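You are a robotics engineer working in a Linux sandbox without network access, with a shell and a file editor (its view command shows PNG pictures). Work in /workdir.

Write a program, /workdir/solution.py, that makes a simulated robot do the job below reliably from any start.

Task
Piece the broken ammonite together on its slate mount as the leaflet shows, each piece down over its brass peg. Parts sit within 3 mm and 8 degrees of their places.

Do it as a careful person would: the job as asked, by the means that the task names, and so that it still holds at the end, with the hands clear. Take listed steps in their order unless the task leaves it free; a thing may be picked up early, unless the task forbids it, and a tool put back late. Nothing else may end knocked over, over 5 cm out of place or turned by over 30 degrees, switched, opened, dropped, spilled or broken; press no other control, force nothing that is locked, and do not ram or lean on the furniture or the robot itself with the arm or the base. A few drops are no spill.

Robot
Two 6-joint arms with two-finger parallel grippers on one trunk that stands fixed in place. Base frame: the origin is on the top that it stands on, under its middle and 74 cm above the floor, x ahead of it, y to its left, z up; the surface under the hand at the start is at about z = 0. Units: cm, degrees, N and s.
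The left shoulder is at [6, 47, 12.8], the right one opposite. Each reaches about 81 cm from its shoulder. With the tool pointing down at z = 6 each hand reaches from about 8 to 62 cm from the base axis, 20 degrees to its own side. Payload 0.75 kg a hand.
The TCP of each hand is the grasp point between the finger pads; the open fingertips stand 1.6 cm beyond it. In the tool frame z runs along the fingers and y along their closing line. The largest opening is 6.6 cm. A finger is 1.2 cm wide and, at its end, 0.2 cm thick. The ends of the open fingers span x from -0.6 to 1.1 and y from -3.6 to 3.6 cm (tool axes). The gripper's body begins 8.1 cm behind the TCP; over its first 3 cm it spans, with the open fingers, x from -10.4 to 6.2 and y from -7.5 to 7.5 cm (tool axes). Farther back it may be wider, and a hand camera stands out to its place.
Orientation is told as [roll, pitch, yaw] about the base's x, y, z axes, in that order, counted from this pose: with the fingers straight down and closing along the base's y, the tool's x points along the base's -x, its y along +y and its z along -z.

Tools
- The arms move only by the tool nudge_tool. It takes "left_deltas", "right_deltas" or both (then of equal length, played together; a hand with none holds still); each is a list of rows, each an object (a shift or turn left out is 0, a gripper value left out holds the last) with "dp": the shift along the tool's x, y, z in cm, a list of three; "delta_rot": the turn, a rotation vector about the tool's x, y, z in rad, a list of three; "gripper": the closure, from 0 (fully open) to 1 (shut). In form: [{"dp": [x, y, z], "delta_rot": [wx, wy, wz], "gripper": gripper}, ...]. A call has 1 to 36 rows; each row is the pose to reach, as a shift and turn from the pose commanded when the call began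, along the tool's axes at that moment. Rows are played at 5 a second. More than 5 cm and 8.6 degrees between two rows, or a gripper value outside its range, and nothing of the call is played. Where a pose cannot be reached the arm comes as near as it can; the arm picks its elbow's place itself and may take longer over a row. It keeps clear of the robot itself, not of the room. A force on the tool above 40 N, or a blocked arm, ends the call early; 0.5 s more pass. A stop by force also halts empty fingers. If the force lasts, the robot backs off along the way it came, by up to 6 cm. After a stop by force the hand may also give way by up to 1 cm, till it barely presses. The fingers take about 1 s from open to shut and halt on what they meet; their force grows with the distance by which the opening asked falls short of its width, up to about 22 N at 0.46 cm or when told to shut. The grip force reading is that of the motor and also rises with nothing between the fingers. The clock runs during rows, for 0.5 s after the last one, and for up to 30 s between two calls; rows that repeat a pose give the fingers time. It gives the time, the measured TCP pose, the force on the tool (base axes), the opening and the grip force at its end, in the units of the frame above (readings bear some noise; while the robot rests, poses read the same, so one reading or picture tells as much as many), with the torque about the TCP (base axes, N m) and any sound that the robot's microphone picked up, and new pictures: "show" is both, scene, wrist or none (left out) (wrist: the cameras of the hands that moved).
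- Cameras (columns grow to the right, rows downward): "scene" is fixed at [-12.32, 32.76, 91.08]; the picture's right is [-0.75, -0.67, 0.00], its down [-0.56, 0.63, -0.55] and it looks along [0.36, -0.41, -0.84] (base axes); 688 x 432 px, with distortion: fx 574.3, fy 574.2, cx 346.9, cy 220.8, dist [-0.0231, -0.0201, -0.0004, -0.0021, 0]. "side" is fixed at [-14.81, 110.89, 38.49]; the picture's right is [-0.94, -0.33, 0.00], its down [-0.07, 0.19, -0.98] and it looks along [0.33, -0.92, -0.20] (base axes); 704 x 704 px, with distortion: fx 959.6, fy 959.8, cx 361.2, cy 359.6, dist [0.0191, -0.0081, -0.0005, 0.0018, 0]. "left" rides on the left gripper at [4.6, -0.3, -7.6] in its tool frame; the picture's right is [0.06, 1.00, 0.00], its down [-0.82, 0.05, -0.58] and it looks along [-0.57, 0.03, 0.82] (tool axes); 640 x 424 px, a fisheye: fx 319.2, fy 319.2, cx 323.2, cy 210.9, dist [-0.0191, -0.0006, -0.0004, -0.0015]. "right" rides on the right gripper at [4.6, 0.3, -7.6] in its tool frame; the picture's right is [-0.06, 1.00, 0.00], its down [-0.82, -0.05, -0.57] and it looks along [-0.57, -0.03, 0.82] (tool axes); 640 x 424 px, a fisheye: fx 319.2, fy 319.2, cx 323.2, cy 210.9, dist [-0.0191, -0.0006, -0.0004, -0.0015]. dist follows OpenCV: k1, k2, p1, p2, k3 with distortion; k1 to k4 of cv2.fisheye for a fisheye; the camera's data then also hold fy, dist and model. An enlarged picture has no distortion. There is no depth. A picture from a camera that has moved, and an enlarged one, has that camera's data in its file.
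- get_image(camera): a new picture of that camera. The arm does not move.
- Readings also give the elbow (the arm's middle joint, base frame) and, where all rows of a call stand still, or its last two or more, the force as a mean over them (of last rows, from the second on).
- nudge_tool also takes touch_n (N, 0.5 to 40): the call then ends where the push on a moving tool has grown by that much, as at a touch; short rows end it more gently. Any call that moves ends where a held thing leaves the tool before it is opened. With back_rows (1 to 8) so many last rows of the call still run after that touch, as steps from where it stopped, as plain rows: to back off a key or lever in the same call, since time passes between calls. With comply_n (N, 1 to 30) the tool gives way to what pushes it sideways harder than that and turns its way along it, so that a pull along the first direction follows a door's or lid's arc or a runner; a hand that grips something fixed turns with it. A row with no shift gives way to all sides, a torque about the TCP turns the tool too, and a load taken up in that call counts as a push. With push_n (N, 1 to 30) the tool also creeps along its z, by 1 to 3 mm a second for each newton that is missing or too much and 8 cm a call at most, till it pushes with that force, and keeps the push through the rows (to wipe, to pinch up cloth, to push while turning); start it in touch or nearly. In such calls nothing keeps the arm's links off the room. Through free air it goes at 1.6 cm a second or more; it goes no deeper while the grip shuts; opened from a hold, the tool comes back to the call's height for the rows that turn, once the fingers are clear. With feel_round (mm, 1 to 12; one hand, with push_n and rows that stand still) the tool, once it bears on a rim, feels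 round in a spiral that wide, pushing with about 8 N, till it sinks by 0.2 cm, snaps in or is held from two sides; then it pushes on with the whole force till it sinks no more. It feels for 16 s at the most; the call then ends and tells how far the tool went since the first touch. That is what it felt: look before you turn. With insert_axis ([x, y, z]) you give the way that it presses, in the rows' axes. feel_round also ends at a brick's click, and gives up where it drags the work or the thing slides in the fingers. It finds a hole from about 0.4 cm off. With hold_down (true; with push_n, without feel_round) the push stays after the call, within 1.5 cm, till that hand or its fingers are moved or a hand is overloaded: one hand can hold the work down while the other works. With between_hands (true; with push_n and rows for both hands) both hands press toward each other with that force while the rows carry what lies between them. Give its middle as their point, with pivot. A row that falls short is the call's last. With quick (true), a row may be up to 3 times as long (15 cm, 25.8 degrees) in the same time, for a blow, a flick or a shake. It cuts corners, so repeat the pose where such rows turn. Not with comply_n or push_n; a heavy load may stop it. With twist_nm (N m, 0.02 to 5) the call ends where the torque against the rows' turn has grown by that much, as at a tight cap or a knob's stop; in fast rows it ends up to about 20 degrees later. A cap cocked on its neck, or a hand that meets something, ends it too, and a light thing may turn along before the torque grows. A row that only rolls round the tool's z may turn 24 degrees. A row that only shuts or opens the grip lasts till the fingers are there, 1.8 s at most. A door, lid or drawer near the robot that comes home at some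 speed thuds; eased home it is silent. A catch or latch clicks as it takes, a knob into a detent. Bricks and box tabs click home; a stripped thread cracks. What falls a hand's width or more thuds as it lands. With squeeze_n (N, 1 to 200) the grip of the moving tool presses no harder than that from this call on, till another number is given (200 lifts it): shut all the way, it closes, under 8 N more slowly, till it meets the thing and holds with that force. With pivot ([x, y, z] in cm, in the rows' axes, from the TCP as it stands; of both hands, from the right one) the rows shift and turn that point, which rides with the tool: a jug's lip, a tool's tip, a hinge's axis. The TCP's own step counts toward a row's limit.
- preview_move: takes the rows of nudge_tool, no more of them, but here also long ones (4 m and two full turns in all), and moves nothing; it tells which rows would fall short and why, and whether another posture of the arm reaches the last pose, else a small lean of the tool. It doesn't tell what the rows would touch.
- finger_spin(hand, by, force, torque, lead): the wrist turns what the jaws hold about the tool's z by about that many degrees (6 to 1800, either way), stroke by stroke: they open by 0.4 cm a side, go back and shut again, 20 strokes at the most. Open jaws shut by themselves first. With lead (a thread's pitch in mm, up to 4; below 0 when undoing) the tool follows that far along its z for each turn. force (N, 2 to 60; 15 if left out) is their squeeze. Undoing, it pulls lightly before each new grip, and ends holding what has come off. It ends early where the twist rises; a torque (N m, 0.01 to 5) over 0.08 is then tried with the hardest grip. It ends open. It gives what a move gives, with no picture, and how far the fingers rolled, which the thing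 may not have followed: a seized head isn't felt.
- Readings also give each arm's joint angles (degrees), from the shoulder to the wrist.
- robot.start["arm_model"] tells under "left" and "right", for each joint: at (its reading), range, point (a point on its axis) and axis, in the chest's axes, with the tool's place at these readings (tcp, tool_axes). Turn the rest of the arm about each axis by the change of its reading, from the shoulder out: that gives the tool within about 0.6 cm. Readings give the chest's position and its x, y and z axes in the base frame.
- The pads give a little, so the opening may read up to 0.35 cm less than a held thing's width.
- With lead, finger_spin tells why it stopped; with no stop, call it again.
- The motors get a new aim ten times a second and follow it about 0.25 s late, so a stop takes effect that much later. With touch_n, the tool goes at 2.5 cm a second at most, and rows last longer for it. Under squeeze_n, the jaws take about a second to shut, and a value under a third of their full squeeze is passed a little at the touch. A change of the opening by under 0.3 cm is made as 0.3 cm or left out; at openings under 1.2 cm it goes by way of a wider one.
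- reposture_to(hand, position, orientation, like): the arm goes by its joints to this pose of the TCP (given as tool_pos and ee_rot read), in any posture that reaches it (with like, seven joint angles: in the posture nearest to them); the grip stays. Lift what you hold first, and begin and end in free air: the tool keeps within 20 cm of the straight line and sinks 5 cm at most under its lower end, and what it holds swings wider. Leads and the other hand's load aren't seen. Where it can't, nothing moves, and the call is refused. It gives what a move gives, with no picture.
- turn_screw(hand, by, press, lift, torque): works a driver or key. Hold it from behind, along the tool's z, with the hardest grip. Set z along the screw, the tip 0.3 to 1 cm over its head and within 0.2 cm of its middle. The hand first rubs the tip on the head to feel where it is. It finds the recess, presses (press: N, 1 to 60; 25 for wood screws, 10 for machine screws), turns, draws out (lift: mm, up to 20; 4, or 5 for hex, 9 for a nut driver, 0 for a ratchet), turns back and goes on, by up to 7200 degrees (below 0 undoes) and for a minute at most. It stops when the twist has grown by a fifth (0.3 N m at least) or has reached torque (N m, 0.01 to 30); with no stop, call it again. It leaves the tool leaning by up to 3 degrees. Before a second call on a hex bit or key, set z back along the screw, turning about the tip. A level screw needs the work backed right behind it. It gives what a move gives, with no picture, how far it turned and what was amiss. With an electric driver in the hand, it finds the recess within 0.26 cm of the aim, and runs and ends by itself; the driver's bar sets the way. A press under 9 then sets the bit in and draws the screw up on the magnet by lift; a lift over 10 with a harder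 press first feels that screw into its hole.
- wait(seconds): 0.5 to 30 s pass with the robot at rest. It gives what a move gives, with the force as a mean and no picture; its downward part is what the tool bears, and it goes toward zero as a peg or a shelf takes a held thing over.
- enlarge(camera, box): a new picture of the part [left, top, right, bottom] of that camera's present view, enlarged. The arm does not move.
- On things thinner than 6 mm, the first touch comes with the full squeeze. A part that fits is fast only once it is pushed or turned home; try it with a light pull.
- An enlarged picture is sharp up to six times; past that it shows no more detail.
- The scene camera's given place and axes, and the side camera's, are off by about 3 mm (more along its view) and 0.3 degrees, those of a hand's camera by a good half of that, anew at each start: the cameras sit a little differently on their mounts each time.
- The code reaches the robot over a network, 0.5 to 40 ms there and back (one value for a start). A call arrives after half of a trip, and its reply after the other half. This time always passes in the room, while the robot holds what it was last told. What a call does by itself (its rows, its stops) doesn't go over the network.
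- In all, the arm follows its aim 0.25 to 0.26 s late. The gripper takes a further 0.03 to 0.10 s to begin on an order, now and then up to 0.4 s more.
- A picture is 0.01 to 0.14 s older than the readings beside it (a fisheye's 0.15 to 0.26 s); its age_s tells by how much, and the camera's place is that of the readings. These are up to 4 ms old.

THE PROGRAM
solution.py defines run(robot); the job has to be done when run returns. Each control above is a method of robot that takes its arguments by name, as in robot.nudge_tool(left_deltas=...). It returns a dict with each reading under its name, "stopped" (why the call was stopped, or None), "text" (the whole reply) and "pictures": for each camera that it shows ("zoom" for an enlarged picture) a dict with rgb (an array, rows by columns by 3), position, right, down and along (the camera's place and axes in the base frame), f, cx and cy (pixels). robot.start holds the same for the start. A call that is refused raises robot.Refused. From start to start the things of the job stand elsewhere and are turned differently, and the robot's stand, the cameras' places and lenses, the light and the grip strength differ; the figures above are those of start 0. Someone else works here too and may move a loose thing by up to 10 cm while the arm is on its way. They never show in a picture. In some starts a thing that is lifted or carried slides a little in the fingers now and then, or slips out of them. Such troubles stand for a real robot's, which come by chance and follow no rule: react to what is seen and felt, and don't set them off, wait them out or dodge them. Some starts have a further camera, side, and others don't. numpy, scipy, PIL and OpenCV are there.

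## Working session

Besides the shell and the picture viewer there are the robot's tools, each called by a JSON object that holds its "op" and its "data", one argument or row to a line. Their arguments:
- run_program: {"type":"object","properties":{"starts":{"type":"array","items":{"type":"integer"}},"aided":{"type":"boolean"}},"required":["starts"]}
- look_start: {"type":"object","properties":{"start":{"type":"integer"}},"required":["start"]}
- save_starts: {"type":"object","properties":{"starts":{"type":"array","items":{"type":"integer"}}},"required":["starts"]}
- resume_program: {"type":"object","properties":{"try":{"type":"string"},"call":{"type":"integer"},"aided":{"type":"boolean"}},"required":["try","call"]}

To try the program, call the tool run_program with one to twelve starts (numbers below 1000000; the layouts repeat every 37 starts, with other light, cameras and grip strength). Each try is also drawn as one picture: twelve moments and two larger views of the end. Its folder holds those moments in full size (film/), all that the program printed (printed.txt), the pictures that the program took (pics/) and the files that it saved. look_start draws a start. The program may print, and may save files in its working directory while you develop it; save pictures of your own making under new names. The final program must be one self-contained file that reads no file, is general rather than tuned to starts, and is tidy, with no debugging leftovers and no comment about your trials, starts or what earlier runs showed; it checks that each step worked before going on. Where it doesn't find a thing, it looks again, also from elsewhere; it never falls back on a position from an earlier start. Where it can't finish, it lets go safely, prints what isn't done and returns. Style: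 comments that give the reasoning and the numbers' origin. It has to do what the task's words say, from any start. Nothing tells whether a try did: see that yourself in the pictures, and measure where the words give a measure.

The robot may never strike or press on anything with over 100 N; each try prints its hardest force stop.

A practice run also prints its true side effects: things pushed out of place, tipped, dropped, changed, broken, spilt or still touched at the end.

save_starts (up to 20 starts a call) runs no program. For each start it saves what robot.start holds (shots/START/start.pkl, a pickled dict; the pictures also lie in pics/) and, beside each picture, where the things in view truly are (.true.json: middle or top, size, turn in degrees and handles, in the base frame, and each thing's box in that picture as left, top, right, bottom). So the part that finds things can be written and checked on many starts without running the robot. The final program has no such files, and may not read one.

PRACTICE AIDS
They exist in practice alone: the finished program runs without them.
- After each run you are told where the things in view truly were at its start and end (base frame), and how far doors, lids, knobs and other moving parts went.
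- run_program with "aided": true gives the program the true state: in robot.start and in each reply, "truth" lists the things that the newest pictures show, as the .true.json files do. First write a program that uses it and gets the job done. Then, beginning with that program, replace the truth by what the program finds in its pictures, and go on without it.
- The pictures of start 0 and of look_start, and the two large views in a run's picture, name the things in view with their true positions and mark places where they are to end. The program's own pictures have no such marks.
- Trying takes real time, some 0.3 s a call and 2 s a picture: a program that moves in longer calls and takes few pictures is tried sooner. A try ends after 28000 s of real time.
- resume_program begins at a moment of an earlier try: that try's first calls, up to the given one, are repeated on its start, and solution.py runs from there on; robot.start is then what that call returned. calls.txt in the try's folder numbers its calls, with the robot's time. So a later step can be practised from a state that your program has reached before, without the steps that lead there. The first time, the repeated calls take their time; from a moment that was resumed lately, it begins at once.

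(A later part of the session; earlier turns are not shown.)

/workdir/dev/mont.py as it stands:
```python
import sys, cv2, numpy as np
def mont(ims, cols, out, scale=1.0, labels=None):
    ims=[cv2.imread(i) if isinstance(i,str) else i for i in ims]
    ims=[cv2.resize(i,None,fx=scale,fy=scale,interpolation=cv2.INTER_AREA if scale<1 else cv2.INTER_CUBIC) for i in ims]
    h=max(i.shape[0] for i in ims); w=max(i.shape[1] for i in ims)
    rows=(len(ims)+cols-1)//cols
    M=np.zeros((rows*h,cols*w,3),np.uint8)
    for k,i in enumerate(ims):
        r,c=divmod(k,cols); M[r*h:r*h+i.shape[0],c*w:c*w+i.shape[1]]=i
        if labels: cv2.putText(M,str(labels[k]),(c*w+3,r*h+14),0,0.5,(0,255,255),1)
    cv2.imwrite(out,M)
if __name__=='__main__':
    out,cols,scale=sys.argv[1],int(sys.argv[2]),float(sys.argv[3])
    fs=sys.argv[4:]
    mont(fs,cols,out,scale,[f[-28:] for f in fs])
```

```bash
cd /workdir && cat src/c_arm.py src/d_plan.py
```

```text
# ---------------------------------------------------------------------------------------- arms

DOWN = np.diag([-1.0, 1.0, -1.0, 1.0])      # the tool's axes when its orientation reads zero
FULL_OPENING, FINGERTIP = 6.6, 1.6
# A joint comes to rest short of its command: by the first row when its angle falls, by the second
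# when it rises (measured with slow ramps; the shoulder's share is for a reach of 50 cm).
JOINT_LAG = np.array([[-0.17, -2.7, -0.75, -0.15, -0.25, -0.25],
                      [0.17, -0.3, -0.1, 0.15, 0.25, 0.25]]) * DEG
# Likely size of an arm's unknowns: six joint zeros, the sag of three joints, the place of the arm
# (it also takes up the other arm's error in heading) and the place of the camera on the hand.
UNKNOWNS = np.r_[spread_of(1.5 * DEG, 4), np.full(3, 0.5 * DEG), spread_of([1.5, 1.5, 0.1], 0.1),
                 spread_of(0.17, 0.2)]


class Unfinished(Exception):
    """The job cannot go on."""


class Setback(Exception):
    """One step went wrong; the piece is to be tried afresh."""


class Arm:
    """One arm, moved in true poses: it allows for its calibrated errors and for joint friction."""

    def __init__(self, robot, side):
        self.robot, self.side = robot, side
        model = robot.start["arm_model"][side]
        corners = np.array([model["point"][i] for i in (1, 3, 5)] + [model["tcp"]])
        self.shoulder = corners[0] + robot.start["chest position"]
        self.links = norm(np.diff(corners, axis=0))
        self.errors = np.zeros(len(UNKNOWNS))
        self.lag, self.extra_lag, self.rising = JOINT_LAG.copy(), np.zeros(6), np.ones(6, int)
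        self.read(robot.start)
        self.command = self.forward(self.joints)
        self.camera_mount = inv(self.command) @ View(robot.start["pictures"][side]).pose

    def forward(self, joints):
        """The tool's pose; all angles are zero when the arm points straight up."""
        heading, shoulder, elbow, twist, bend, roll = joints
        return (shift(*self.shoulder) @ turn(z=heading) @ turn(y=shoulder) @ shift(z=self.links[0])
                @ turn(y=elbow) @ shift(z=self.links[1]) @ turn(z=twist) @ turn(y=bend)
                @ turn(z=roll) @ shift(z=self.links[2]))

    def inverse(self, pose):
        """Joint angles with the elbow up.  Out of reach, the elbow's angle is zero."""
        upper, fore, hand = self.links
        x, y, z = pose[:3, 3] - hand * pose[:3, 2] - self.shoulder
        cosine = (x * x + y * y + z * z - upper ** 2 - fore ** 2) / (2 * upper * fore)
        heading, elbow = math.atan2(y, x), math.acos(max(-1, min(1, cosine)))
        shoulder = (math.atan2(math.hypot(x, y), z)
                    - math.atan2(fore * math.sin(elbow), upper + fore * math.cos(elbow)))
        wrist = turn(y=-shoulder - elbow) @ turn(z=-heading) @ pose
        return np.array([heading, shoulder, elbow, math.atan2(wrist[1, 2], wrist[0, 2]),
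                         tilt_of(wrist), math.atan2(wrist[2, 1], -wrist[2, 0])])

    @staticmethod
    def bias(joints, errors):
        """True minus read angles: wrong zeros, and a sag that grows with each joint's lever."""
        upper, fore, hand = np.sin(np.cumsum(joints[[1, 2, 4]]))
        return errors[:6] + [0, errors[6] * (upper + fore) / 2, errors[7] * fore, 0,
                             errors[8] * hand, 0]

    def true_pose(self, joints, errors):
        return from_twist(errors[9:15]) @ self.forward(joints + self.bias(joints, errors))

    def camera_pose(self, joints, errors):
        return self.true_pose(joints, errors) @ self.camera_mount @ from_twist(errors[15:])

    def joints_for(self, pose):
        """The readings at which the tool truly has this pose."""
        true = self.inverse(inv(from_twist(self.errors[9:15])) @ pose)
        return true - self.bias(true - self.errors[:6], self.errors)

    @property
    def pose(self):
        return self.true_pose(self.joints, self.errors)

    def reaches(self, pose):
        """Within the joints' ranges by a safe margin, and with the elbow still well bent."""
        _, shoulder, elbow, twist, bend, roll = self.joints_for(pose) / DEG
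        return (shoulder < 76 and 22 < elbow < 155 and abs(twist) < 80 and 20 < bend < 120
                and abs(roll) < 165)

    def read(self, reply):
        pose = shift(*reply[self.side + "_tool_pos"])
        pose[:3, :3] = Rotation.from_euler("xyz", reply[self.side + "_ee_rot"], True).as_matrix()
        self.joints = self.inverse(pose @ DOWN)
        self.opening = reply[self.side + "_grip_width"]

    def reposture(self, pose):
        """Go to a pose by the robot's own planning.  Afterwards the command is known exactly."""
        self.command = self.forward(self.joints_for(pose))
        angles = Rotation.from_matrix((self.command @ DOWN)[:3, :3]).as_euler("xyz", True)
        self.read(self.robot.reposture_to(hand=self.side, position=self.command[:3, 3].tolist(),
                                          orientation=angles.tolist()))

    def play(self, commands, **row_options):
        """Send commanded poses as rows, 36 to a call."""
        for first in range(0, len(commands), 36):
            batch = commands[first:first + 36]
            twists = [to_twist(inv(self.command) @ pose) for pose in batch]
            rows = [dict(dp=t[:3].tolist(), delta_rot=t[3:].tolist(), **row_options) for t in twists]
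            reply = self.robot.nudge_tool(**{self.side + "_deltas": rows})
            self.read(reply)
            self.command = batch[-1]
            if reply["stopped"]:
                self.command = self.forward(self.joints)
                raise Setback(f"the {self.side} arm was stopped: {reply['stopped']}")

    def line(self, start, end, stride, angle=8.4 * DEG):
        """Poses along a straight line.  They turn about the vertical, so that a held piece stays
        level, and that way round which keeps the last joint within its range."""
        change = self.inverse(end) - self.inverse(start)
        swing = change[0] - change[5]
        for _ in range(3):
            swing += to_twist(end @ inv(turn(z=swing) @ start))[5]
        lean = to_twist(inv(turn(z=swing) @ start) @ end)[3:]
        way = end[:3, 3] - start[:3, 3]
        count = math.ceil(max(norm(way) / stride, (abs(swing) + norm(lean)) / angle, 1))
        poses = []
        for part in np.arange(1, count + 1) / count:
            poses.append(turn(z=part * swing) @ start @ turn(*part * lean))
            poses[-1][:3, 3] = start[:3, 3] + part * way
        return poses

    def drawn_in(self, pose):
        """The pose, brought as much nearer to the shoulder as keeps the elbow from straightening."""
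        wrist = pose[:3, 3] - self.links[2] * pose[:3, 2] - self.shoulder
        excess = max(0.0, norm(wrist) - 0.985 * self.links[:2].sum())
        return shift(*-excess * wrist[:2] / norm(wrist[:2])) @ pose

    def lag_scale(self, joints):
        return np.array([1, norm((self.forward(joints)[:3, 3] - self.shoulder)[:2]) / 50, 1, 1, 1, 1])

    def aim(self, joints):
        """The command that brings the joints to these angles, going their present ways."""
        lag = self.lag[self.rising, range(6)] + self.extra_lag
        return self.forward(joints + lag * self.lag_scale(joints))

    def move(self, *goals, stride=3.5, free=True):
        """Go straight from goal to goal.  In `free` air, the lag seen at the end is learned."""
        commands, joints = [self.command], self.joints
        run_up = np.zeros(6)
        for start, end in zip((self.pose,) + goals, goals):
            for pose in self.line(start, end, stride, 8 * DEG):
                step = self.joints_for(pose) - joints
                reversing = (abs(step) > 0.03 * DEG) & ((step > 0) != self.rising)
                if reversing.any():     # take up their friction first, so that all start together
                    self.rising = self.rising ^ reversing
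                    commands += self.line(commands[-1], self.aim(joints), 4.5)
                joints, run_up = joints + step, run_up * ~reversing + abs(step)
                commands += self.line(commands[-1], self.aim(joints), 4.8)
        self.play(commands[1:] + commands[-1:] * 2)
        if free:
            way = self.rising, range(6)
            seen = (self.inverse(self.command) - self.joints) / self.lag_scale(joints)
            seen = np.clip(seen, JOINT_LAG[way] - 2 * DEG, JOINT_LAG[way] + 2 * DEG)
            self.lag[way] += 0.3 * (seen - self.lag[way]) * (run_up > DEG)
            self.extra_lag = seen - self.lag[way]

    def trim(self, point, error):
        """Shift a point near the tool sideways by a small error.  The wrist alone does it: with
        its short lever it sticks and slips in steps a third as long as the arm's."""
        local = apply(inv(self.pose), point)
        nudges = 1e-4 * np.eye(6)[3:5]
        slopes = [apply(self.true_pose(self.joints + nudge, self.errors), local) - point
                  for nudge in nudges]
        amounts = np.linalg.solve(np.array(slopes)[:, :2].T, error[:2])
        self.move(self.true_pose(self.joints + amounts @ nudges, self.errors))

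    def grip(self, opening):
        self.play([self.command] * 3, gripper=float(np.clip(1 - opening / FULL_OPENING, 0, 1)))

    def look(self):
        """A view from the hand's camera, with the fingers masked out."""
        view = View(self.robot.get_image(camera=self.side)["pictures"][self.side])
        view.pose = self.camera_pose(self.joints, self.errors)
        view.hide([apply(self.pose, rings) for rings in fingers(self.opening)], 6)
        return view

    def calibrate(self, sightings, mount, mount_spread):
        """Fit the arm's errors and the mount's place to sightings (joints, camera pose, MountFit).

        Gives the mount's pose and the worst sighting's misfit in standard deviations.
        """
        floor = np.diag(spread_of(0.03, 0.08) ** 2)     # what this model of the arm leaves over
        weights = [inv(np.linalg.cholesky(inv(fit.information + np.eye(6)) + floor))
                   for _, _, fit in sightings]

        def misfits(values):
            placed = mount @ level_pose(values[0], values[1], 0, values[2])
            parts = [values / np.r_[mount_spread, mount_spread, mount_spread / 20, UNKNOWNS]]
            for weight, (joints, camera, fit) in zip(weights, sightings):
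                change = camera @ inv(self.camera_pose(joints, values[3:])) @ placed @ inv(fit.pose)
                parts.append(weight @ to_twist(inv(fit.anchor) @ change @ fit.anchor))
            return np.concatenate(parts)

        result = least_squares(misfits, np.r_[0, 0, 0, self.errors], method="lm", ftol=1e-4)
        self.errors = result.x[3:]
        worst = norm(result.fun[len(result.x):].reshape(-1, 6)).max()
        return mount @ level_pose(result.x[0], result.x[1], 0, result.x[2]), worst


# ------------------------------------------------------------------------------------ planning

CARRY_HEIGHT = 6.8      # of a carried piece's underside: 1.5 cm over the tallest thing in its way
SKEW = -math.atan(math.log(2.1) / (2 * math.pi))    # the centre line runs outward by this angle
PAD = shift(0.2, 0, 0.9)                            # the spot of the pads that is to bear
# The gripper's body, from the robot's data sheet: the fingers' rail and, across it, the housing.
BODY = np.array([(x, y, -8.1) for x in np.linspace(-10.4, 6.2, 15) for y in np.linspace(-7.5, 7.5, 13)
                 if abs(x) < 4 or abs(y) < 4])

Grip = collections.namedtuple("Grip", "arm along flip pitch opening")


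def tool_on_piece(k, grip):
    """The tool's pose in a piece's frame.  It pinches the piece across its width, where that is
    greatest, but with the fingertips at least 0.5 cm above the underside."""
    across = inv(SEAT[k]) @ seat_pose(k + grip.along) @ shift(z=max(0.85 * HALF_WIDTH[k], 1.2))
    return across @ turn(z=SKEW + grip.flip) @ turn(y=grip.pitch) @ DOWN @ inv(PAD)


def raised(pose, height=CARRY_HEIGHT):
    return shift(z=max(height - pose[2, 3], 0)) @ pose


def overhang(tool):
    """How far out the foot of the leaflet has to be for the gripper's body to clear it.  The
    leaflet stands behind the work and leans back by 0.73 cm for each cm of height."""
    x, _, z = apply(tool, BODY).T
    return (x - 0.7 * z).max()


def far_edge(mount):
    return mount[0, 3] + abs(mount[0, :2]) @ SLATE_HALF


class Planner:
    """Chooses how piece k gets from where it lies to its seat.  Costs are in arbitrary points."""

    def __init__(self, arms, mount, seated, loose, k):
        self.arms, self.mount, self.k, self.lying = arms, mount, k, loose[k]
        bodies = [apply(pose, SHAPE[j][::2]) for j, pose in loose.items() if j != k]
        bodies += [apply(mount @ SEAT[j], SHAPE[j][::2]) for j in seated] + mount_bodies(mount, ())
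        points = np.vstack([rings.reshape(-1, 3) for rings in bodies])
        self.obstacles, self.footprints = cKDTree(points), cKDTree(points[:, :2])

    def crowding(self, piece, grip):
        """The cost of the gripper's body coming near things, the leaflet or the robot's trunk."""
        tool = piece @ tool_on_piece(self.k, grip)
        if not all(grip.arm.reaches(pose @ inv(piece) @ tool) for pose in (piece, raised(piece))):
            return math.inf
        body = apply(tool, BODY)
        open_table = max(far_edge(self.mount), apply(piece, ROUGH[self.k])[..., 0].max())
        stretch = 35 - grip.arm.joints_for(tool)[2] / DEG
        return (4 * max(0, 1.5 - self.obstacles.query(body, distance_upper_bound=2)[0].min())
                + 4 * max(0, 3 - body[:, 2].min()) + max(0, overhang(tool) - open_table)
                + 2 * max(0, 7 - norm(body[:, :2]).min()) + 0.1 * max(0, stretch))

    def pinching(self, piece, grip):
        """The cost of the open fingers coming near other things, and of an awkward grip."""
        tool = piece @ tool_on_piece(self.k, grip)
        wedges = [np.linspace(rings[0], rings[1], 14) for rings in fingers(grip.opening)]
        room = self.obstacles.query(apply(tool, np.array(wedges)), distance_upper_bound=1)[0].min()
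        spare = grip.opening - 2 * HALF_WIDTH[self.k]
        return (12 * max(0, 0.6 - room) + 0.8 * (2.0 - spare) + 6 * abs(grip.along)
                + (grip.pitch / (18 * DEG)) ** 2)

    def best_grip(self, source, target, arms, thorough=True):
        """The cheapest (cost, grip) for carrying the piece from one pose to another."""
        options = [(math.inf, None)]
        alongs, spares = ((0, -0.18, 0.18), (2.0, 1.3, 0.8)) if thorough else ((0,), (2.0,))
        for arm, along, flip, pitch in itertools.product(arms, alongs, (0, math.pi), range(-24, 25, 8)):
            grips = [Grip(arm, along, flip, pitch * DEG, 2 * HALF_WIDTH[self.k] + spare)
                     for spare in spares]
            cost = self.crowding(target, grips[0])
            if cost < math.inf:
                cost += self.crowding(source, grips[0])
            if cost < math.inf:
                options += [(cost + self.pinching(source, grip), grip) for grip in grips]
        return min(options, key=lambda option: option[0])

    def resting_places(self):
        """Poses on bare slate where the piece can lie for a while, the roomiest first."""
        places, outline = [], ROUGH[self.k][:, [1, 5, -2]].reshape(-1, 3)
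        for x, y, yaw in itertools.product(range(-11, 12, 2), range(-10, 11, 2), range(0, 360, 30)):
            local = level_pose(x, y, 0, yaw * DEG)
            to_edge = (SLATE_HALF - abs(apply(local, outline)[:, :2])).min()
            room = self.footprints.query(apply(self.mount @ local, outline)[:, :2])[0].min()
            on_label = (apply(local, outline)[:, :2] < LABEL.max(0)[:2] + 0.3).all(1).any()
            if to_edge > 0 and room > 1.2 and not on_label:
                places.append((min(room, to_edge + 2), self.mount @ local))
        return [pose for _, pose in sorted(places, key=lambda place: -place[0])]

    def plan(self):
        """The grip for the next carry, and the resting place that it goes to, if any.

        Each arm reaches only part of the mount.  So a piece may have to be laid on the slate first,
        to be taken from there by the other hand or with another grip.
        """
        seat = self.mount @ SEAT[self.k]
        cost, grip = self.best_grip(self.lying, seat, self.arms)
        best, detour = (cost, grip, None), 4.0
        for place in self.resting_places() if cost > detour + 1 else []:
            onward = detour + self.best_grip(place, seat, self.arms, False)[0]
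            if onward < best[0] and self.best_grip(self.lying, place, self.arms, False)[1]:
                cost, grip = self.best_grip(self.lying, place, self.arms)
                best = min(best, (cost + onward, grip, place), key=lambda option: option[0])
                detour += 0.1       # later places are tighter, and the search has to end
            if detour > best[0]:
                break
        if best[1] is None:
            raise Setback("no hand can take it from where it lies to its seat")
        return best[1:]
```

```bash
cd /workdir && cat src/e_job.py; cat dev/lib.py dev/rec.py build.sh
```

```text
# ------------------------------------------------------------------------------------- the job

# Where a hand goes to look the table over: ahead, and to its own side.  Likely places come first.
PIECE_LOOKOUTS = [(19, 20), (32, 20), (33, 37), (21, 35), (18, 3), (33, 4), (44, 38), (33, 56)]
MOUNT_LOOKOUTS = [(27, 5), (20, -6), (33, 12), (19, 18), (32, 30)]
# Calibration views of the mount, spread over each wrist joint's range: the tool's roll, its lean
# toward the shoulder and sideways (degrees), and its distance.
CALIBRATION_VIEWS = [(-130, 20, 0, 13), (-65, 10, 18, 11), (0, 30, 0, 16), (0, 5, 0, 9),
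                     (65, 10, -18, 11), (130, 20, 0, 13)]
ANYHOW = spread_of(1, 15)                       # a piece that may lie askew, as across a board's edge
LEVEL = spread_of([1, 1, 0.5], [0.1, 0.1, 15])
UNCALIBRATED = spread_of(3, [5, 5, 20])         # the readings' errors, from the robot's data sheet


def levelled(pose, z=None):
    return level_pose(pose[0, 3], pose[1, 3], pose[2, 3] if z is None else z, yaw_of(pose))


def apart(k, one, other):
    """How far any point of piece k is moved between two poses."""
    return norm(apply(one, ROUGH[k]) - apply(other, ROUGH[k])).max()


class Job:
    def __init__(self, robot):
        self.robot = robot
        self.arms = [Arm(robot, "left"), Arm(robot, "right")]
        self.arm = None         # the one at work; the other waits at its own side
        self.mount = None
        self.loose = {}         # piece -> where it was last seen
        self.seated = set()
        self.held = None        # the pose of the piece in the hand, in the tool frame

    # ---- moving about

    def travel(self, goal, height=0.0):
        """Take the tool up, across at no less than `height`, and down to the goal."""
        height = max(height, CARRY_HEIGHT + FINGERTIP + 0.5)
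        start, end = raised(self.arm.pose, height), raised(goal, height)
        # While it turns, the gripper's body keeps off the leaflet and the trunk as at both ends.
        far = max(overhang(start), overhang(end), 0 if self.mount is None else far_edge(self.mount))
        near = min(7, *(apply(pose, BODY)[:, 0].min() for pose in (start, end)))
        across = []
        for pose in self.arm.line(start, end, 3, 7.5 * DEG):
            ahead = max(0, near - apply(pose, BODY)[:, 0].min()) - max(0, overhang(pose) - far)
            across.append(self.arm.drawn_in(shift(ahead) @ pose))
        self.arm.move(self.arm.drawn_in(start), *across, self.arm.drawn_in(goal))

    @staticmethod
    def waiting_pose(arm):
        return shift(arm.shoulder[0] + 27, arm.shoulder[1], 24) @ DOWN

    def use(self, arm):
        if self.arm not in (None, arm):
            self.travel(self.waiting_pose(self.arm))
        self.arm = arm

    def look_from(self, ahead, aside):
        self.travel(shift(ahead, aside * np.sign(self.arm.shoulder[1]), 22) @ DOWN)
        return self.arm.look()

    def look_at(self, point, roll, lean, sway, distance):
        """A view of a point; the tool leans farther toward the shoulder where it must to reach."""
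        heading = math.atan2(*(point - self.arm.shoulder)[1::-1])
        for extra in range(30):
            pose = (level_pose(*point, heading) @ shift(-extra / 2) @ turn(y=-(lean + extra) * DEG)
                    @ turn(x=sway * DEG) @ DOWN @ turn(z=roll * DEG) @ shift(1, 0, -distance))
            if self.arm.reaches(pose):
                break
        self.travel(pose)
        return self.arm.look()

    # ---- finding things

    def search_mount(self):
        for lookout in MOUNT_LOOKOUTS:
            view = self.look_from(*lookout)
            fit = find_mount(view, self.seated, UNCALIBRATED)
            if fit:
                return view, fit
        raise Setback("the mount's outlines are not to be seen")

    def calibrate(self):
        """Calibrate both arms on the mount.  The first also settles where the mount is."""
        for arm in self.arms:
            self.use(arm)
            arm.errors = np.zeros(len(UNKNOWNS))
            view, fit = self.search_mount()
            sightings, leeway = [(arm.joints, view.pose, fit)], 0.001
            if arm is self.arms[0]:
                self.mount, leeway = levelled(fit.pose, SLATE_TOP), 5
            self.mount, misfit = arm.calibrate(sightings, self.mount, leeway)
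            for angles in CALIBRATION_VIEWS[::1 if arm.joints[5] < 0 else -1]:
                view = self.look_at(self.mount[:3, 3], *angles)
                fit = MountFit(view, self.mount, (), self.mount[:3, 3], spread_of(1, 3),
                               (12, 12, 8, 5, 3, 2))
                fit = fit if fit.good else find_mount(view, (), UNCALIBRATED)
                if fit:
                    sightings.append((arm.joints, view.pose, fit))
                    self.mount, misfit = arm.calibrate(sightings, self.mount, leeway)
            note('calibrated', arm.side, len(sightings), misfit, self.mount[:2, 3], yaw_of(self.mount) / DEG, arm.errors / UNKNOWNS)  #DEV
            if len(sightings) < 5 or misfit > 7:
                raise Setback("the views of the mount do not agree")

    def candidates(self, view, kinds, centre, extent):
        """Loose pieces in a view, as (merit, k, pose)."""
        view.hide([apply(self.mount, rings) for rings in
                   [CORE] + [apply(SEAT[j], ROUGH[j]) for j in self.seated]], 2)
        found = []
        for k, pose in itertools.chain(*spot_pieces(view, kinds, centre, extent)):
            pose, share = fit_piece([view], k, pose, spread_of([1, 1, 0.4], [5, 5, 15]))
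            in_view = inside(view.clear, view.project(apply(pose, ROUGH[k]))).mean()
            # A piece looks like its neighbour in size seen from nearer; then it would float or sink.
            lowest = apply(pose, ROUGH[k])[..., 2].min()
            off_ground = max(0, -0.2 - lowest, lowest - self.ground(pose) - 0.2)
            found.append((share * (0.5 + 0.5 * in_view) - 0.3 * off_ground, k, pose))
        return sorted(found, key=lambda candidate: -candidate[0])

    def ground(self, pose):
        """The height of the highest surface that a piece may be lying on there."""
        return SLATE_TOP if (abs((inv(self.mount) @ pose)[:2, 3]) < SLATE_HALF + 1).all() else BOARD_TOP

    def survey(self, kinds):
        """Look the table over with both hands until these pieces are found."""
        found, settled = [], {}
        for lookouts in (PIECE_LOOKOUTS[:4], PIECE_LOOKOUTS[4:]):
            for arm in sorted(self.arms, key=lambda arm: arm is not self.arm):
                self.use(arm)
                for lookout in lookouts:
                    view = self.look_from(*lookout)
                    unseated = [k for k in range(PIECES) if k not in self.seated]
                    found += self.candidates(view, unseated, view.pose[:2, 3] + [12, 0], 20)
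                    settled = {}
                    for merit, k, pose in sorted(found, key=lambda candidate: -candidate[0]):
                        taken = any(norm(pose[:2, 3] - other[:2, 3]) < HALF_WIDTH[j] + HALF_WIDTH[k] - 0.3
                                    for j, (_, other) in settled.items())
                        if merit > 0.55 and k not in settled and not taken:
                            settled[k] = merit, pose
                    self.loose.update({k: pose for k, (_, pose) in settled.items() if k in kinds})
                    note('survey', arm.side, lookout, *[f'{k}:{m:.2f}{p[:3, 3]}' for k, (m, p) in sorted(settled.items())])  #DEV
                    if all(k in settled and settled[k][0] > 0.8 for k in kinds):
                        return

    def sight(self, k, view):
        """Find piece k in a near view, at its last place or round about, and note where it is."""
        kinds = [j for j in range(max(k - 1, 0), min(k + 2, PIECES)) if j not in self.seated]
        found = self.candidates(view, kinds, self.loose[k][:2, 3], 13)
        note('sight', k, *[f'{j}:{m:.2f}{p[:3, 3]}' for m, j, p in found[:4]])  #DEV
        for merit, j, pose in found:
            outdone = any(better > merit and norm(other[:2, 3] - pose[:2, 3]) < 2
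                          for better, _, other in found)
            if j == k and merit > 0.65 and not outdone:
                self.loose[k] = pose
                return True
        return False

    def search_near(self, k):
        """Look down on the piece's last place from higher up, then the whole table over."""
        self.arm.grip(FULL_OPENING)
        for roll in sorted((-110, 0, 110), key=lambda roll: abs(roll * DEG - self.arm.joints[5])):
            if self.sight(k, self.look_at(self.loose[k][:3, 3], roll, 10, 0, 19)):
                return
        del self.loose[k]
        self.survey([k])

    def planner(self, k):
        if k not in self.loose:
            raise Setback("it is nowhere to be seen")
        return Planner(self.arms, self.mount, self.seated, self.loose, k)

    def examine(self, k):
        """Plan the carry, and fix the piece's pose from two sides on the way down to it."""
        for _ in range(4):
            grip, resting_place = self.planner(k).plan()
            expected = self.loose[k]
            self.use(grip.arm)
            self.travel(expected @ shift(z=9) @ tool_on_piece(k, grip) @ shift(0, 4))
            first = self.arm.look()
            if not self.sight(k, first):
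                self.search_near(k)
            elif apart(k, self.loose[k], expected) < 1.5:
                self.arm.move(self.arm.drawn_in(self.loose[k] @ shift(z=6) @ tool_on_piece(k, grip)))
                views = [first, self.arm.look()]
                pose, share = fit_piece(views, k, self.loose[k], ANYHOW)
                flat, flat_share = fit_piece(views, k, levelled(pose), LEVEL)
                note('examine', k, grip[1:], resting_place is not None, pose[:3, 3], tilt_of(pose) / DEG, float(share), float(flat_share))  #DEV
                if max(share, flat_share) > 0.65:
                    self.loose[k] = flat if flat_share > share - 0.06 else pose
                    return grip, resting_place
        raise Setback("its pose is not the same from one look to the next")

    def check_hold(self, k, among_others=False):
        """Update `held`, the piece's pose in the tool frame, for it may have slid.  Gives the view."""
        view, tool = self.arm.look(), self.arm.pose
        expected = tool @ self.held
        if self.arm.opening < HALF_WIDTH[k]:
            self.loose[k], self.held = levelled(expected, BOARD_TOP), None
            raise Setback("it is not in the fingers")
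        if among_others:
            view.hide(mount_bodies(self.mount, self.seated), 4)
        pose, share = fit_piece([view], k, expected, spread_of(0.02, 0.2), windows=(3, 2, 2))
        s0 = share  #DEV
        guesses = [(0, spread_of(0.1, [0.3, 0.3, 3]))]
        guesses += [(pitch, spread_of(0.5, [2, 10, 5])) for pitch in (0, -15, 15, -30, 30)]
        for pitch, spread in guesses:
            if share > 0.88:
                break
            guess = tool @ PAD @ turn(y=pitch * DEG) @ inv(PAD) @ self.held
            other, other_share = fit_piece([view], k, guess, spread, windows=(20, 12, 7, 5, 3, 2, 2))
            if other_share > share + 0.06:
                pose, share = other, other_share
        note('in hand', self.arm.opening, to_twist(inv(expected) @ pose) / spread_of(1, 1), float(s0), float(share))  #DEV
        keep('held', k=k, pose=pose)  #DEV
        if share < 0.5:
            raise Setback("what the fingers hold does not look like it")
        self.held = inv(tool) @ pose
        view.hide([apply(pose, ROUGH[k])], 6)
        return view

    # ---- handling a piece

    @property
    def piece(self):
        return self.arm.pose @ self.held

    def move_piece(self, *poses, **options):
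        self.arm.move(*(pose @ inv(self.held) for pose in poses), **options)

    def carry_over(self, pose):
        tool = raised(pose) @ inv(self.held)
        self.travel(tool, tool[2, 3])

    def pick(self, k, grip):
        arm, lying = self.arm, self.loose[k]
        tool = lying @ tool_on_piece(k, grip)
        tips = apply(tool, np.array(fingers(grip.opening))[:, 0])[..., 2].min()
        tool = tool @ shift(z=-max(0, apply(lying, ROUGH[k])[..., 2].min() + 0.3 - tips))
        arm.grip(grip.opening)
        arm.move(shift(*lying[:3, 2] * (HEIGHT[k] + 0.3)) @ tool)
        arm.move(tool, stride=1, free=False)
        note('at grasp', (inv(tool) @ arm.pose)[:3, 3], arm.opening)  #DEV
        if norm(arm.pose[:3, 3] - tool[:3, 3]) > 0.6:
            raise Setback("the fingers did not get down beside it")
        arm.grip(0)
        # The fingers centre the piece between them and leave it lying as it was otherwise.
        self.held = inv(arm.pose) @ lying
        self.held[1, 3] = inv(tool_on_piece(k, grip))[1, 3]
        self.check_hold(k)
        arm.move(shift(z=1.5) @ arm.pose, stride=0.8)

    def let_go(self, k):
        """Take the push off, open no wider than the next whorl allows, and rise."""
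        self.arm.move(self.arm.pose, free=False)
        self.loose[k], self.held = self.piece, None
        self.arm.grip(self.arm.opening + 0.9 + 0.08 * k)
        self.arm.move(shift(z=HEIGHT[k] + 0.5) @ self.arm.pose, stride=0.8)
        self.travel(raised(self.arm.pose, CARRY_HEIGHT + 3))
        self.arm.grip(FULL_OPENING)

    def lay_down(self, k, place):
        self.move_piece(shift(z=0.8) @ place, stride=2)
        self.move_piece(shift(z=-0.2) @ place, stride=0.4, free=False)
        self.let_go(k)

    def outline_lookout(self, k):
        """Where to hold the piece near its seat so that most of the outlines show beside it."""
        view = self.check_hold(k)
        camera = inv(self.piece) @ view.pose
        lines, seat = apply(self.mount, LINE_POINTS), self.mount @ SEAT[k]
        options = []
        for along, across in itertools.product((0, -2, 2), (0, -3, 3, -5.5, 5.5)):
            pose = raised(seat @ shift(along, across))
            view.pose = pose @ camera
            free = view.clear & ~view.cover(mount_bodies(self.mount, self.seated), 3)
            showing = inside(free, view.project(lines)) & (norm(lines - seat[:3, 3]) < 12)
            if self.arm.reaches(pose @ inv(self.held)):
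                options.append((min(showing.sum(), 70) - math.hypot(along, across), pose))
        if not options:
            raise Setback("its seat is out of reach with the grip as it is")
        return max(options, key=lambda option: option[0])[1]

    def seat_piece(self, k):
        """Put the held piece down over its peg and let go."""
        arm = self.arm
        self.carry_over(self.outline_lookout(k))
        fit = MountFit(self.check_hold(k), self.mount, self.seated, (self.mount @ SEAT[k])[:3, 3],
                       spread_of([0.3, 0.3, 0.05], [0.15, 0.15, 0.7]))
        note('mount', fit.hits, fit.expected, to_twist(inv(self.mount @ SEAT[k]) @ fit.pose @ SEAT[k]) / spread_of(1, 1))  #DEV
        if not fit.good:
            raise Setback("the mount is not where it was")
        seat = fit.pose @ SEAT[k]
        for miss in [(0, 0), (0, 0), (0.2, 0), (0, -0.2), (-0.15, 0), (0, 0.2), (0.25, -0.25)]:
            # The piece comes down a little outward of its place, where the gap between the broken
            # faces is wider, and moves in just above the peg.
            over = seat @ shift(*miss, PEG_HEIGHT + 0.3)
            self.move_piece(over @ shift(0, -0.7, HEIGHT[k]), over @ shift(0, -0.7, 0.25), stride=1.5)
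            self.check_hold(k, among_others=True)
            self.move_piece(over, stride=0.4)
            for _ in range(3):
                error = (over - self.piece)[:3, 3]
                note('over', to_twist(inv(seat) @ self.piece) / spread_of(1, 1))  #DEV
                if norm(error[:2]) < 0.06:
                    break
                arm.trim(self.piece[:3, 3], error)
            arm.move(shift(z=-(inv(seat) @ self.piece)[2, 3] - 0.35) @ arm.pose, stride=0.3, free=False)
            note('down', to_twist(inv(seat) @ self.piece) / spread_of(1, 1))  #DEV
            self.check_hold(k, among_others=True)
            if (inv(seat) @ self.piece)[2, 3] < 0.25:
                self.let_go(k)
                return seat
            note('BLOCKED')  #DEV
            arm.move(shift(z=0.6) @ arm.pose, stride=0.4)
        raise Setback("it does not go down over its peg")

    def sits(self, k, view, seat):
        view.hide(mount_bodies(self.mount, self.seated), 3)
        pose, share = fit_piece([view], k, seat, spread_of(0.05, 0.3), windows=(3, 3, 2, 2))
        note('sits', k, to_twist(inv(seat) @ pose) / spread_of(1, 1), float(share))  #DEV
        keep('sits', k=k, pose=pose, seat=seat)  #DEV
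        return share > 0.6 and norm(pose[:3, 3] - seat[:3, 3]) < 0.3

    def advance(self, k):
        """One carry of piece k: to its seat, or to a resting place on the way there."""
        if k not in self.loose:
            self.survey([j for j in range(PIECES) if j not in self.seated and j not in self.loose])
        grip, resting_place = self.examine(k)
        self.pick(k, grip)
        if resting_place is not None:
            self.carry_over(resting_place)
            self.check_hold(k)
            self.lay_down(k, resting_place)
            return
        seat = self.seat_piece(k)
        if not self.sits(k, self.arm.look(), seat):
            raise Setback("it does not sit in its outline")
        self.seated.add(k)
        del self.loose[k]

    def recover(self, k):
        """After a setback: rise, put a piece that is still held back where it came from, and open."""
        arm = self.arm
        arm.move(arm.drawn_in(raised(arm.pose, CARRY_HEIGHT + 7)), stride=1.5)
        arm.reposture(arm.pose)
        if self.held is not None and arm.opening > HALF_WIDTH[k]:
            self.carry_over(self.loose[k])
            self.lay_down(k, self.loose[k])
        self.held = None
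        arm.grip(FULL_OPENING)

    def work(self):
        for arm in self.arms:
            arm.reposture(self.waiting_pose(arm))
        self.calibrate()
        for k in range(PIECES):
            for _ in range(5):
                try:
                    self.advance(k)
                except Setback as setback:
                    note('SETBACK', k, setback)  #DEV
                    print(f"piece {k + 1}: {setback}")
                    self.recover(k)
                if k in self.seated:
                    break
            else:
                break
        self.use(None)
        print("seated", len(self.seated))


def run(robot):
    Job(robot).work()
import glob, json, pickle, sys, os, time
for _f in sorted(glob.glob('/workdir/src/[a-z]_*.py')): exec(compile(open(_f).read(),_f,'exec'))
from mont import mont
np.set_printoptions(precision=2,suppress=True,linewidth=190)
def loadv(p):
    p=p[:-4] if p.endswith('.png') else p
    d=json.load(open(p+'.json')); d['rgb']=cv2.imread(p+'.png')[...,::-1].copy()
    if 'dist' in d: d['dist']=np.array(d['dist'])
    return View(d)
def truth(i,cam='scene'): return json.load(open(f'/workdir/shots/{i}/pics/000_{cam}.true.json'))['things']
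def bgr(v): return v.rgb[...,::-1].astype(np.uint8).copy()
def drawp(v,k,pose,size=400,pad=15):
    C=contour_samples(v,k,pose)[0]; A=v.project(apply(pose,SHAPE[k])).reshape(-1,2); lo=np.clip(A.min(0)-pad,0,[600,400]).astype(int); hi=np.maximum((A.max(0)+pad).astype(int),lo+20)
    f=size/(hi-lo).max(); im=cv2.resize(bgr(v)[lo[1]:hi[1],lo[0]:hi[0]],None,fx=f,fy=f,interpolation=cv2.INTER_CUBIC)
    for a in C: cv2.circle(im,tuple(map(int,((a-lo+.5)*f).round())),1,(255,0,255),-1)
    return im
def runviews(d):
    """yield (index, View with the pose the program used, log extras)"""
    log=pickle.load(open(f'/workdir/runs/{d}/log.pkl','rb'))
    files=sorted(f for f in glob.glob(f'/workdir/runs/{d}/pics/*.png') if '/000_' not in f)
    files.sort(key=lambda f:int(os.path.basename(f).split('_')[0]))
    ent=[(i,l) for i,l in enumerate(log) if i and l[2]['pictures']]
    assert len(files)==len(ent),(len(files),len(ent))
    return log,{i:f for (i,l),f in zip(ent,files)}
def getview(log,files,i):
    v=loadv(files[i]); e=log[i][3]['view'][0]; v.pose=e['pose']; v.tool=e['tool']
    v.clear&=~v.cover([apply(e['tool'],r) for r in fingers(e['opening'])],6); return v
SZ=[4.5,5.0,5.6,6.2,6.9,7.6,8.5,9.4,10.4]
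def tpose(t):
    k=int(np.argmin(abs(np.array(SZ)-max(t['size'])))); P=SHAPE[k].reshape(-1,3); c=(P.min(0)+P.max(0))/2
    return k,level_pose(*t['centre'],(t['yaw']+180)*DEG)@shift(*-c)
def tworld(i):
    T=[t for f in glob.glob(f'/workdir/shots/{i}/pics/*.true.json') for t in json.load(open(f))['things']]
    m=[t for t in T if 'mount' in t['name']][0]
    return level_pose(*m['centre'][:2],1.5,m['yaw']*DEG),dict(tpose(t) for t in T if 'piece' in t['name']),T
def fakearms(i):
    class R: start=pickle.load(open(f'/workdir/shots/{i}/start.pkl','rb'))
    return [Arm(R,h) for h in ('left','right')]

# ---- dev wrapper
import pickle as _pickle, time as _time, traceback as _tb
np.set_printoptions(precision=2,suppress=True,linewidth=190)
_LOG=[]; _TXT=[]
def note(*a):
    _TXT.append(f'[{len(_LOG)-1}] '+' '.join(f'{x:.2f}' if isinstance(x,float) else str(x) for x in a))
def keep(name,**kw): _LOG[-1][3].setdefault(name,[]).append(kw)
class _Rec:
    def __init__(s,robot):
        s.robot=robot; s.start=robot.start; s.Refused=robot.Refused; s.last=robot.start; s.add('start',{},robot.start)
    def add(s,n,kw,r):
        d=dict(r); d['pictures']={c:{k:v for k,v in p.items() if k!='rgb'} for c,p in (r.get('pictures') or {}).items()}
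        _LOG.append((n,kw,d,{})); s.last=r
        if r.get('stopped'): note('STOPPED',r['stopped'])
        for key in r:
            if 'sound' in key or 'heard' in key: note('SOUND',key,r[key])
    def __getattr__(s,n):
        def f(**kw):
            r=getattr(s.robot,n)(**kw); s.add(n,kw,r); return r
        return f
_look=Arm.look
def _look2(self,*a,**k):
    v=_look(self,*a,**k); keep('view',pose=v.pose,tool=self.pose,opening=self.opening,side=self.side,joints=self.joints,errors=self.errors); v.index=len(_LOG)-1; return v
Arm.look=_look2
_run=run
def run(robot):
    t=_time.process_time()
    try: _run(_Rec(robot))
    except BaseException: note(_tb.format_exc()); raise
    finally:
        _pickle.dump(_LOG,open('log.pkl','wb')); open('notes.txt','w').write('\n'.join(_TXT)+'\n')
        print('calls',len(_LOG),'pics',sum(len(l[2]['pictures']) for l in _LOG),'cpu',round(_time.process_time()-t))
#!/bin/bash
# usage: build.sh final | dev | exp file
cd /workdir
case $1 in
final) cat src/[a-z]_*.py | grep -v '#DEV$' > solution.py;;
dev) cat src/[a-z]_*.py $2 dev/rec.py > solution.py;;
esac
python -c "import ast;ast.parse(open('solution.py').read())"; wc -l solution.py
```

```bash
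cd /workdir && cat dev/t6.py dev/show.py && cat runs/008_start2/notes.txt | cut -c1-260 | head -60
```

```text
from lib import *
d=sys.argv[1]; log,files=runviews(d); ims=[]
for i in map(int,sys.argv[2:]):
    i=min(files,key=lambda j:abs(j-i)); v=getview(log,files,i)
    w=cv2.applyColorMap(((v.warm*v.clear+1)*127).astype(np.uint8),cv2.COLORMAP_TURBO); ims.append(np.vstack([bgr(v),w])); print(i,files[i])
mont(ims,min(4,len(ims)),'v/a.png',.5)
from lib import *
d=sys.argv[1]; log,files=runviews(d); ims=[];lab=[]; sc=float(sys.argv[2])
for i in map(int,sys.argv[3:]):
    i=min(files,key=lambda j:abs(j-i)); v=getview(log,files,i); im=cv2.resize(bgr(v),None,fx=sc,fy=sc,interpolation=cv2.INTER_CUBIC if sc>1 else cv2.INTER_AREA)
    for key in ('held','sits'):
        for e in log[i][3].get(key,[]):
            for a in contour_samples(v,e['k'],e['pose'])[0]: cv2.circle(im,tuple(map(int,((a+.5)*sc-.5).round())),1 if sc>1 else 0,(255,0,255),-1)
    if sc>1: im=im[:int(330*sc),int(160*sc):int(480*sc)]
    ims.append(im); lab.append(i)
mont(ims,min(int(1800/ims[0].shape[1]),len(ims)),'v/a.png',1,lab)
[16] calibrated left 7 2.36 [33.96 -3.86] -87.97 [ 0.    0.01 -0.12  0.97 -0.   -0.37  0.3  -0.11  0.   -0.    0.   -0.1  -0.33  0.54  0.    0.94 -0.49  0.3  -0.17 -0.84 -0.72]
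[31] calibrated right 7 2.05 [33.96 -3.86] -87.97 [ 1.01  0.12  0.01 -0.26 -0.4  -0.18  0.1   0.15  0.25  1.06  0.28 -0.17 -0.75 -1.56  0.13 -0.26 -0.81 -1.09  0.65  0.56  0.41]
[34] survey right (19, 20)
[36] survey right (32, 20)
[38] survey right (33, 37)
[40] survey right (21, 35) 8:0.91[ 38.15 -38.08   1.2 ]
[43] survey left (19, 20) 0:1.00[37.65 15.35  0.71] 1:0.94[31.05 28.69  0.8 ] 3:1.00[42.75 17.62  0.82] 6:0.96[27.32 14.21  0.97] 7:0.97[43.86 30.01  0.97] 8:0.91[ 38.15 -38.08   1.2 ]
[45] survey left (32, 20) 0:1.00[37.65 15.35  0.71] 1:0.98[31.05 28.73  0.66] 3:1.00[42.75 17.62  0.82] 6:0.96[27.32 14.21  0.97] 7:0.97[43.86 30.01  0.97] 8:0.91[ 38.15 -38.08   1.2 ]
[47] survey left (33, 37) 0:1.00[37.65 15.35  0.71] 1:0.98[31.05 28.73  0.66] 3:1.00[42.75 17.62  0.82] 6:0.96[27.32 14.21  0.97] 7:0.97[43.86 30.01  0.97] 8:0.91[ 38.15 -38.08   1.2 ]
[49] survey left (21, 35) 0:1.00[37.65 15.35  0.71] 1:0.98[31.05 28.73  0.66] 3:1.00[42.75 17.62  0.82] 6:0.96[27.32 14.21  0.97] 7:0.97[43.86 30.01  0.97] 8:0.91[ 38.15 -38.08   1.2 ]
[51] survey left (18, 3) 0:1.00[37.65 15.35  0.71] 1:0.98[31.05 28.73  0.66] 3:1.00[42.75 17.62  0.82] 6:0.96[27.32 14.21  0.97] 7:0.97[43.86 30.01  0.97] 8:0.91[ 38.15 -38.08   1.2 ]
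[53] survey left (33, 4) 0:1.00[37.65 15.35  0.71] 1:0.98[31.05 28.73  0.66] 3:1.00[42.75 17.62  0.82] 6:0.96[27.32 14.21  0.97] 7:0.97[43.86 30.01  0.97] 8:0.91[ 38.15 -38.08   1.2 ]
[55] survey left (44, 38) 0:1.00[37.65 15.35  0.71] 1:0.98[31.05 28.73  0.66] 3:1.00[42.75 17.62  0.82] 6:0.96[27.32 14.21  0.97] 7:0.98[43.9  30.02  1.05] 8:0.91[ 38.15 -38.08   1.2 ]
[57] survey left (33, 56) 0:1.00[37.65 15.35  0.71] 1:0.98[31.05 28.73  0.66] 3:1.00[42.75 17.62  0.82] 6:0.96[27.32 14.21  0.97] 7:0.98[43.9  30.02  1.05] 8:0.91[ 38.15 -38.08   1.2 ]
[60] survey right (18, 3) 0:1.00[37.65 15.35  0.71] 1:0.98[31.05 28.73  0.66] 3:1.00[42.75 17.62  0.82] 6:0.96[27.32 14.21  0.97] 7:0.98[43.9  30.02  1.05] 8:0.91[ 38.15 -38.08   1.2 ]
[62] survey right (33, 4) 0:1.00[37.65 15.35  0.71] 1:0.98[31.05 28.73  0.66] 3:1.00[42.75 17.62  0.82] 6:0.96[27.32 14.21  0.97] 7:0.98[43.9  30.02  1.05] 8:0.91[ 38.15 -38.08   1.2 ]
[64] survey right (44, 38) 0:1.00[37.65 15.35  0.71] 1:0.98[31.05 28.73  0.66] 3:1.00[42.75 17.62  0.82] 6:0.96[27.32 14.21  0.97] 7:0.98[43.9  30.02  1.05] 8:0.91[ 38.15 -38.08   1.2 ]
[66] survey right (33, 56) 0:1.00[37.65 15.35  0.71] 1:0.98[31.05 28.73  0.66] 3:1.00[42.75 17.62  0.82] 6:0.96[27.32 14.21  0.97] 7:0.98[43.9  30.02  1.05] 8:0.91[ 38.15 -38.08   1.2 ]
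[69] sight 0 0:1.00[37.53 15.32  0.73] 1:0.71[37.19 14.93 -1.09] 0:0.39[42.82 18.69  1.05] 0:0.35[42.77 16.41  0.48]
[71] examine 0 (0, 0, 0.0, 4.119266233790427) False [37.57 15.32  0.82] 0.67 0.98 0.97
[74] at grasp [-0.11 -0.16 -0.02] 4.11
[76] in hand 2.07 [-0.06 -0.07  0.02 -0.07  0.15 -4.17] 0.37 0.95
[78] in hand 2.07 [-0.   -0.    0.01  0.    0.06 -0.1 ] 0.96 0.96
[80] in hand 2.07 [-0.    0.   -0.    0.    0.1  -0.14] 0.96 0.96
[80] mount 148 149 [-0.04  0.   -0.02 -0.    0.06 -0.02]
[82] in hand 2.07 [-0.   -0.   -0.01 -0.    0.11  0.05] 0.91 0.91
[83] over [-0.06 -0.01  1.07 -0.26 -0.06  0.16]
[84] over [ 0.13  0.18  1.14  0.1  -0.48  0.07]
[85] over [ 0.05 -0.02  1.14 -0.48 -0.24  0.17]
[86] down [ 0.   -0.03 -0.03 -0.52 -0.44 -0.07]
[87] in hand 2.07 [-0.01 -0.    0.   -0.02 -0.01 -0.07] 0.93 0.93
[93] sits 0 [-0.05 -0.02  0.06 -0.02  0.03  0.57] 0.92
[95] sight 1 1:1.00[31.05 28.7   0.83] 1:0.34[31.   28.49  0.52]
[97] examine 1 (0, 0, -0.13962634015954636, 4.291128749235982) False [31.07 28.69  0.88] 0.02 1.00 1.00
[100] at grasp [-0.2   0.1  -0.02] 4.25
[102] in hand 2.24 [-0.02 -0.08 -0.03  0.22  0.05 -0.8 ] 0.95 0.95
[104] in hand 2.24 [ 0.   -0.01 -0.01  0.01  0.01 -0.39] 0.99 0.99
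[106] in hand 2.24 [-0.01  0.    0.   -0.04 -0.03 -0.28] 0.97 0.97
[106] mount 133 133 [ 0.02  0.01 -0.02  0.16  0.15  0.02]
[108] in hand 2.24 [-0.   -0.    0.   -0.07  0.01 -0.06] 0.98 0.98
[109] over [ 0.02 -0.14  1.12 -0.3  -0.01  0.17]
[110] over [-0.12  0.21  1.07  0.12  0.27  0.04]
[111] over [ 0.05 -0.01  1.13 -0.41 -0.08  0.05]
[112] down [ 0.02 -0.03  0.03 -0.63 -0.07  0.2 ]
[113] in hand 2.24 [-0.14  0.01  0.13 -0.31  2.44 -0.78] 0.81 0.93
[119] sits 1 [ 0.01 -0.02  0.08 -0.    0.02 -0.44] 0.90
[121] survey left (19, 20) 3:1.00[42.72 17.65  0.87] 6:0.97[27.34 14.22  0.93] 7:0.96[43.71 30.02  1.08]
[123] survey left (32, 20) 3:1.00[42.72 17.65  0.87] 6:0.97[27.34 14.22  0.93] 7:0.96[43.71 30.02  1.08]
[125] survey left (33, 37) 3:1.00[42.72 17.65  0.87] 6:0.97[27.34 14.22  0.93] 7:0.96[43.71 30.02  1.08]
[127] survey left (21, 35) 3:1.00[42.72 17.65  0.87] 6:0.97[27.34 14.22  0.93] 7:0.96[43.71 30.02  1.08]
[130] survey right (19, 20) 3:1.00[42.72 17.65  0.87] 4:0.93[ 41.17 -23.41   0.88] 6:0.97[27.34 14.22  0.93] 7:0.96[43.71 30.02  1.08]
[132] survey right (32, 20) 3:1.00[42.72 17.65  0.87] 4:0.93[ 41.17 -23.41   0.88] 6:0.97[27.34 14.22  0.93] 7:0.96[43.71 30.02  1.08] 8:0.92[ 38.35 -37.93   1.02]
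[134] survey right (33, 37) 3:1.00[42.72 17.65  0.87] 4:0.93[ 41.17 -23.41   0.88] 6:0.97[27.34 14.22  0.93] 7:0.96[43.71 30.02  1.08] 8:0.92[ 38.35 -37.93   1.02]
[136] survey right (21, 35) 3:1.00[42.72 17.65  0.87] 4:0.93[ 41.17 -23.41   0.88] 6:0.97[27.34 14.22  0.93] 7:0.96[43.71 30.02  1.08] 8:0.92[ 38.35 -37.93   1.02]
[138] survey right (18, 3) 3:1.00[42.72 17.65  0.87] 4:0.93[ 41.17 -23.41   0.88] 6:0.97[27.34 14.22  0.93] 7:0.96[43.71 30.02  1.08] 8:0.92[ 38.35 -37.93   1.02]
[140] survey right (33, 4) 3:1.00[42.72 17.65  0.87] 4:0.93[ 41.17 -23.41   0.88] 6:0.97[27.34 14.22  0.93] 7:0.96[43.71 30.02  1.08] 8:0.92[ 38.35 -37.93   1.02]
[142] survey right (44, 38) 3:1.00[42.72 17.65  0.87] 4:0.93[ 41.17 -23.41   0.88] 6:0.97[27.34 14.22  0.93] 7:0.96[43.71 30.02  1.08] 8:0.92[ 38.35 -37.93   1.02]
[144] survey right (33, 56) 3:1.00[42.72 17.65  0.87] 4:0.93[ 41.17 -23.41   0.88] 6:0.97[27.34 14.22  0.93] 7:0.96[43.71 30.02  1.08] 8:0.92[ 38.35 -37.93   1.02]
[147] survey left (18, 3) 3:1.00[42.72 17.65  0.87] 4:0.93[ 41.17 -23.41   0.88] 6:0.97[27.34 14.22  0.93] 7:0.96[43.71 30.02  1.08] 8:0.92[ 38.35 -37.93   1.02]
[149] survey left (33, 4) 3:1.00[42.72 17.65  0.87] 4:0.93[ 41.17 -23.41   0.88] 6:0.97[27.34 14.22  0.93] 7:0.96[43.71 30.02  1.08] 8:0.92[ 38.35 -37.93   1.02]
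```

```bash
cd /workdir/dev && python t6.py 008_start2 34 36 38 40
```

```text
34 /workdir/runs/008_start2/pics/044_right.png
36 /workdir/runs/008_start2/pics/046_right.png
38 /workdir/runs/008_start2/pics/049_right.png
40 /workdir/runs/008_start2/pics/051_right.png
```

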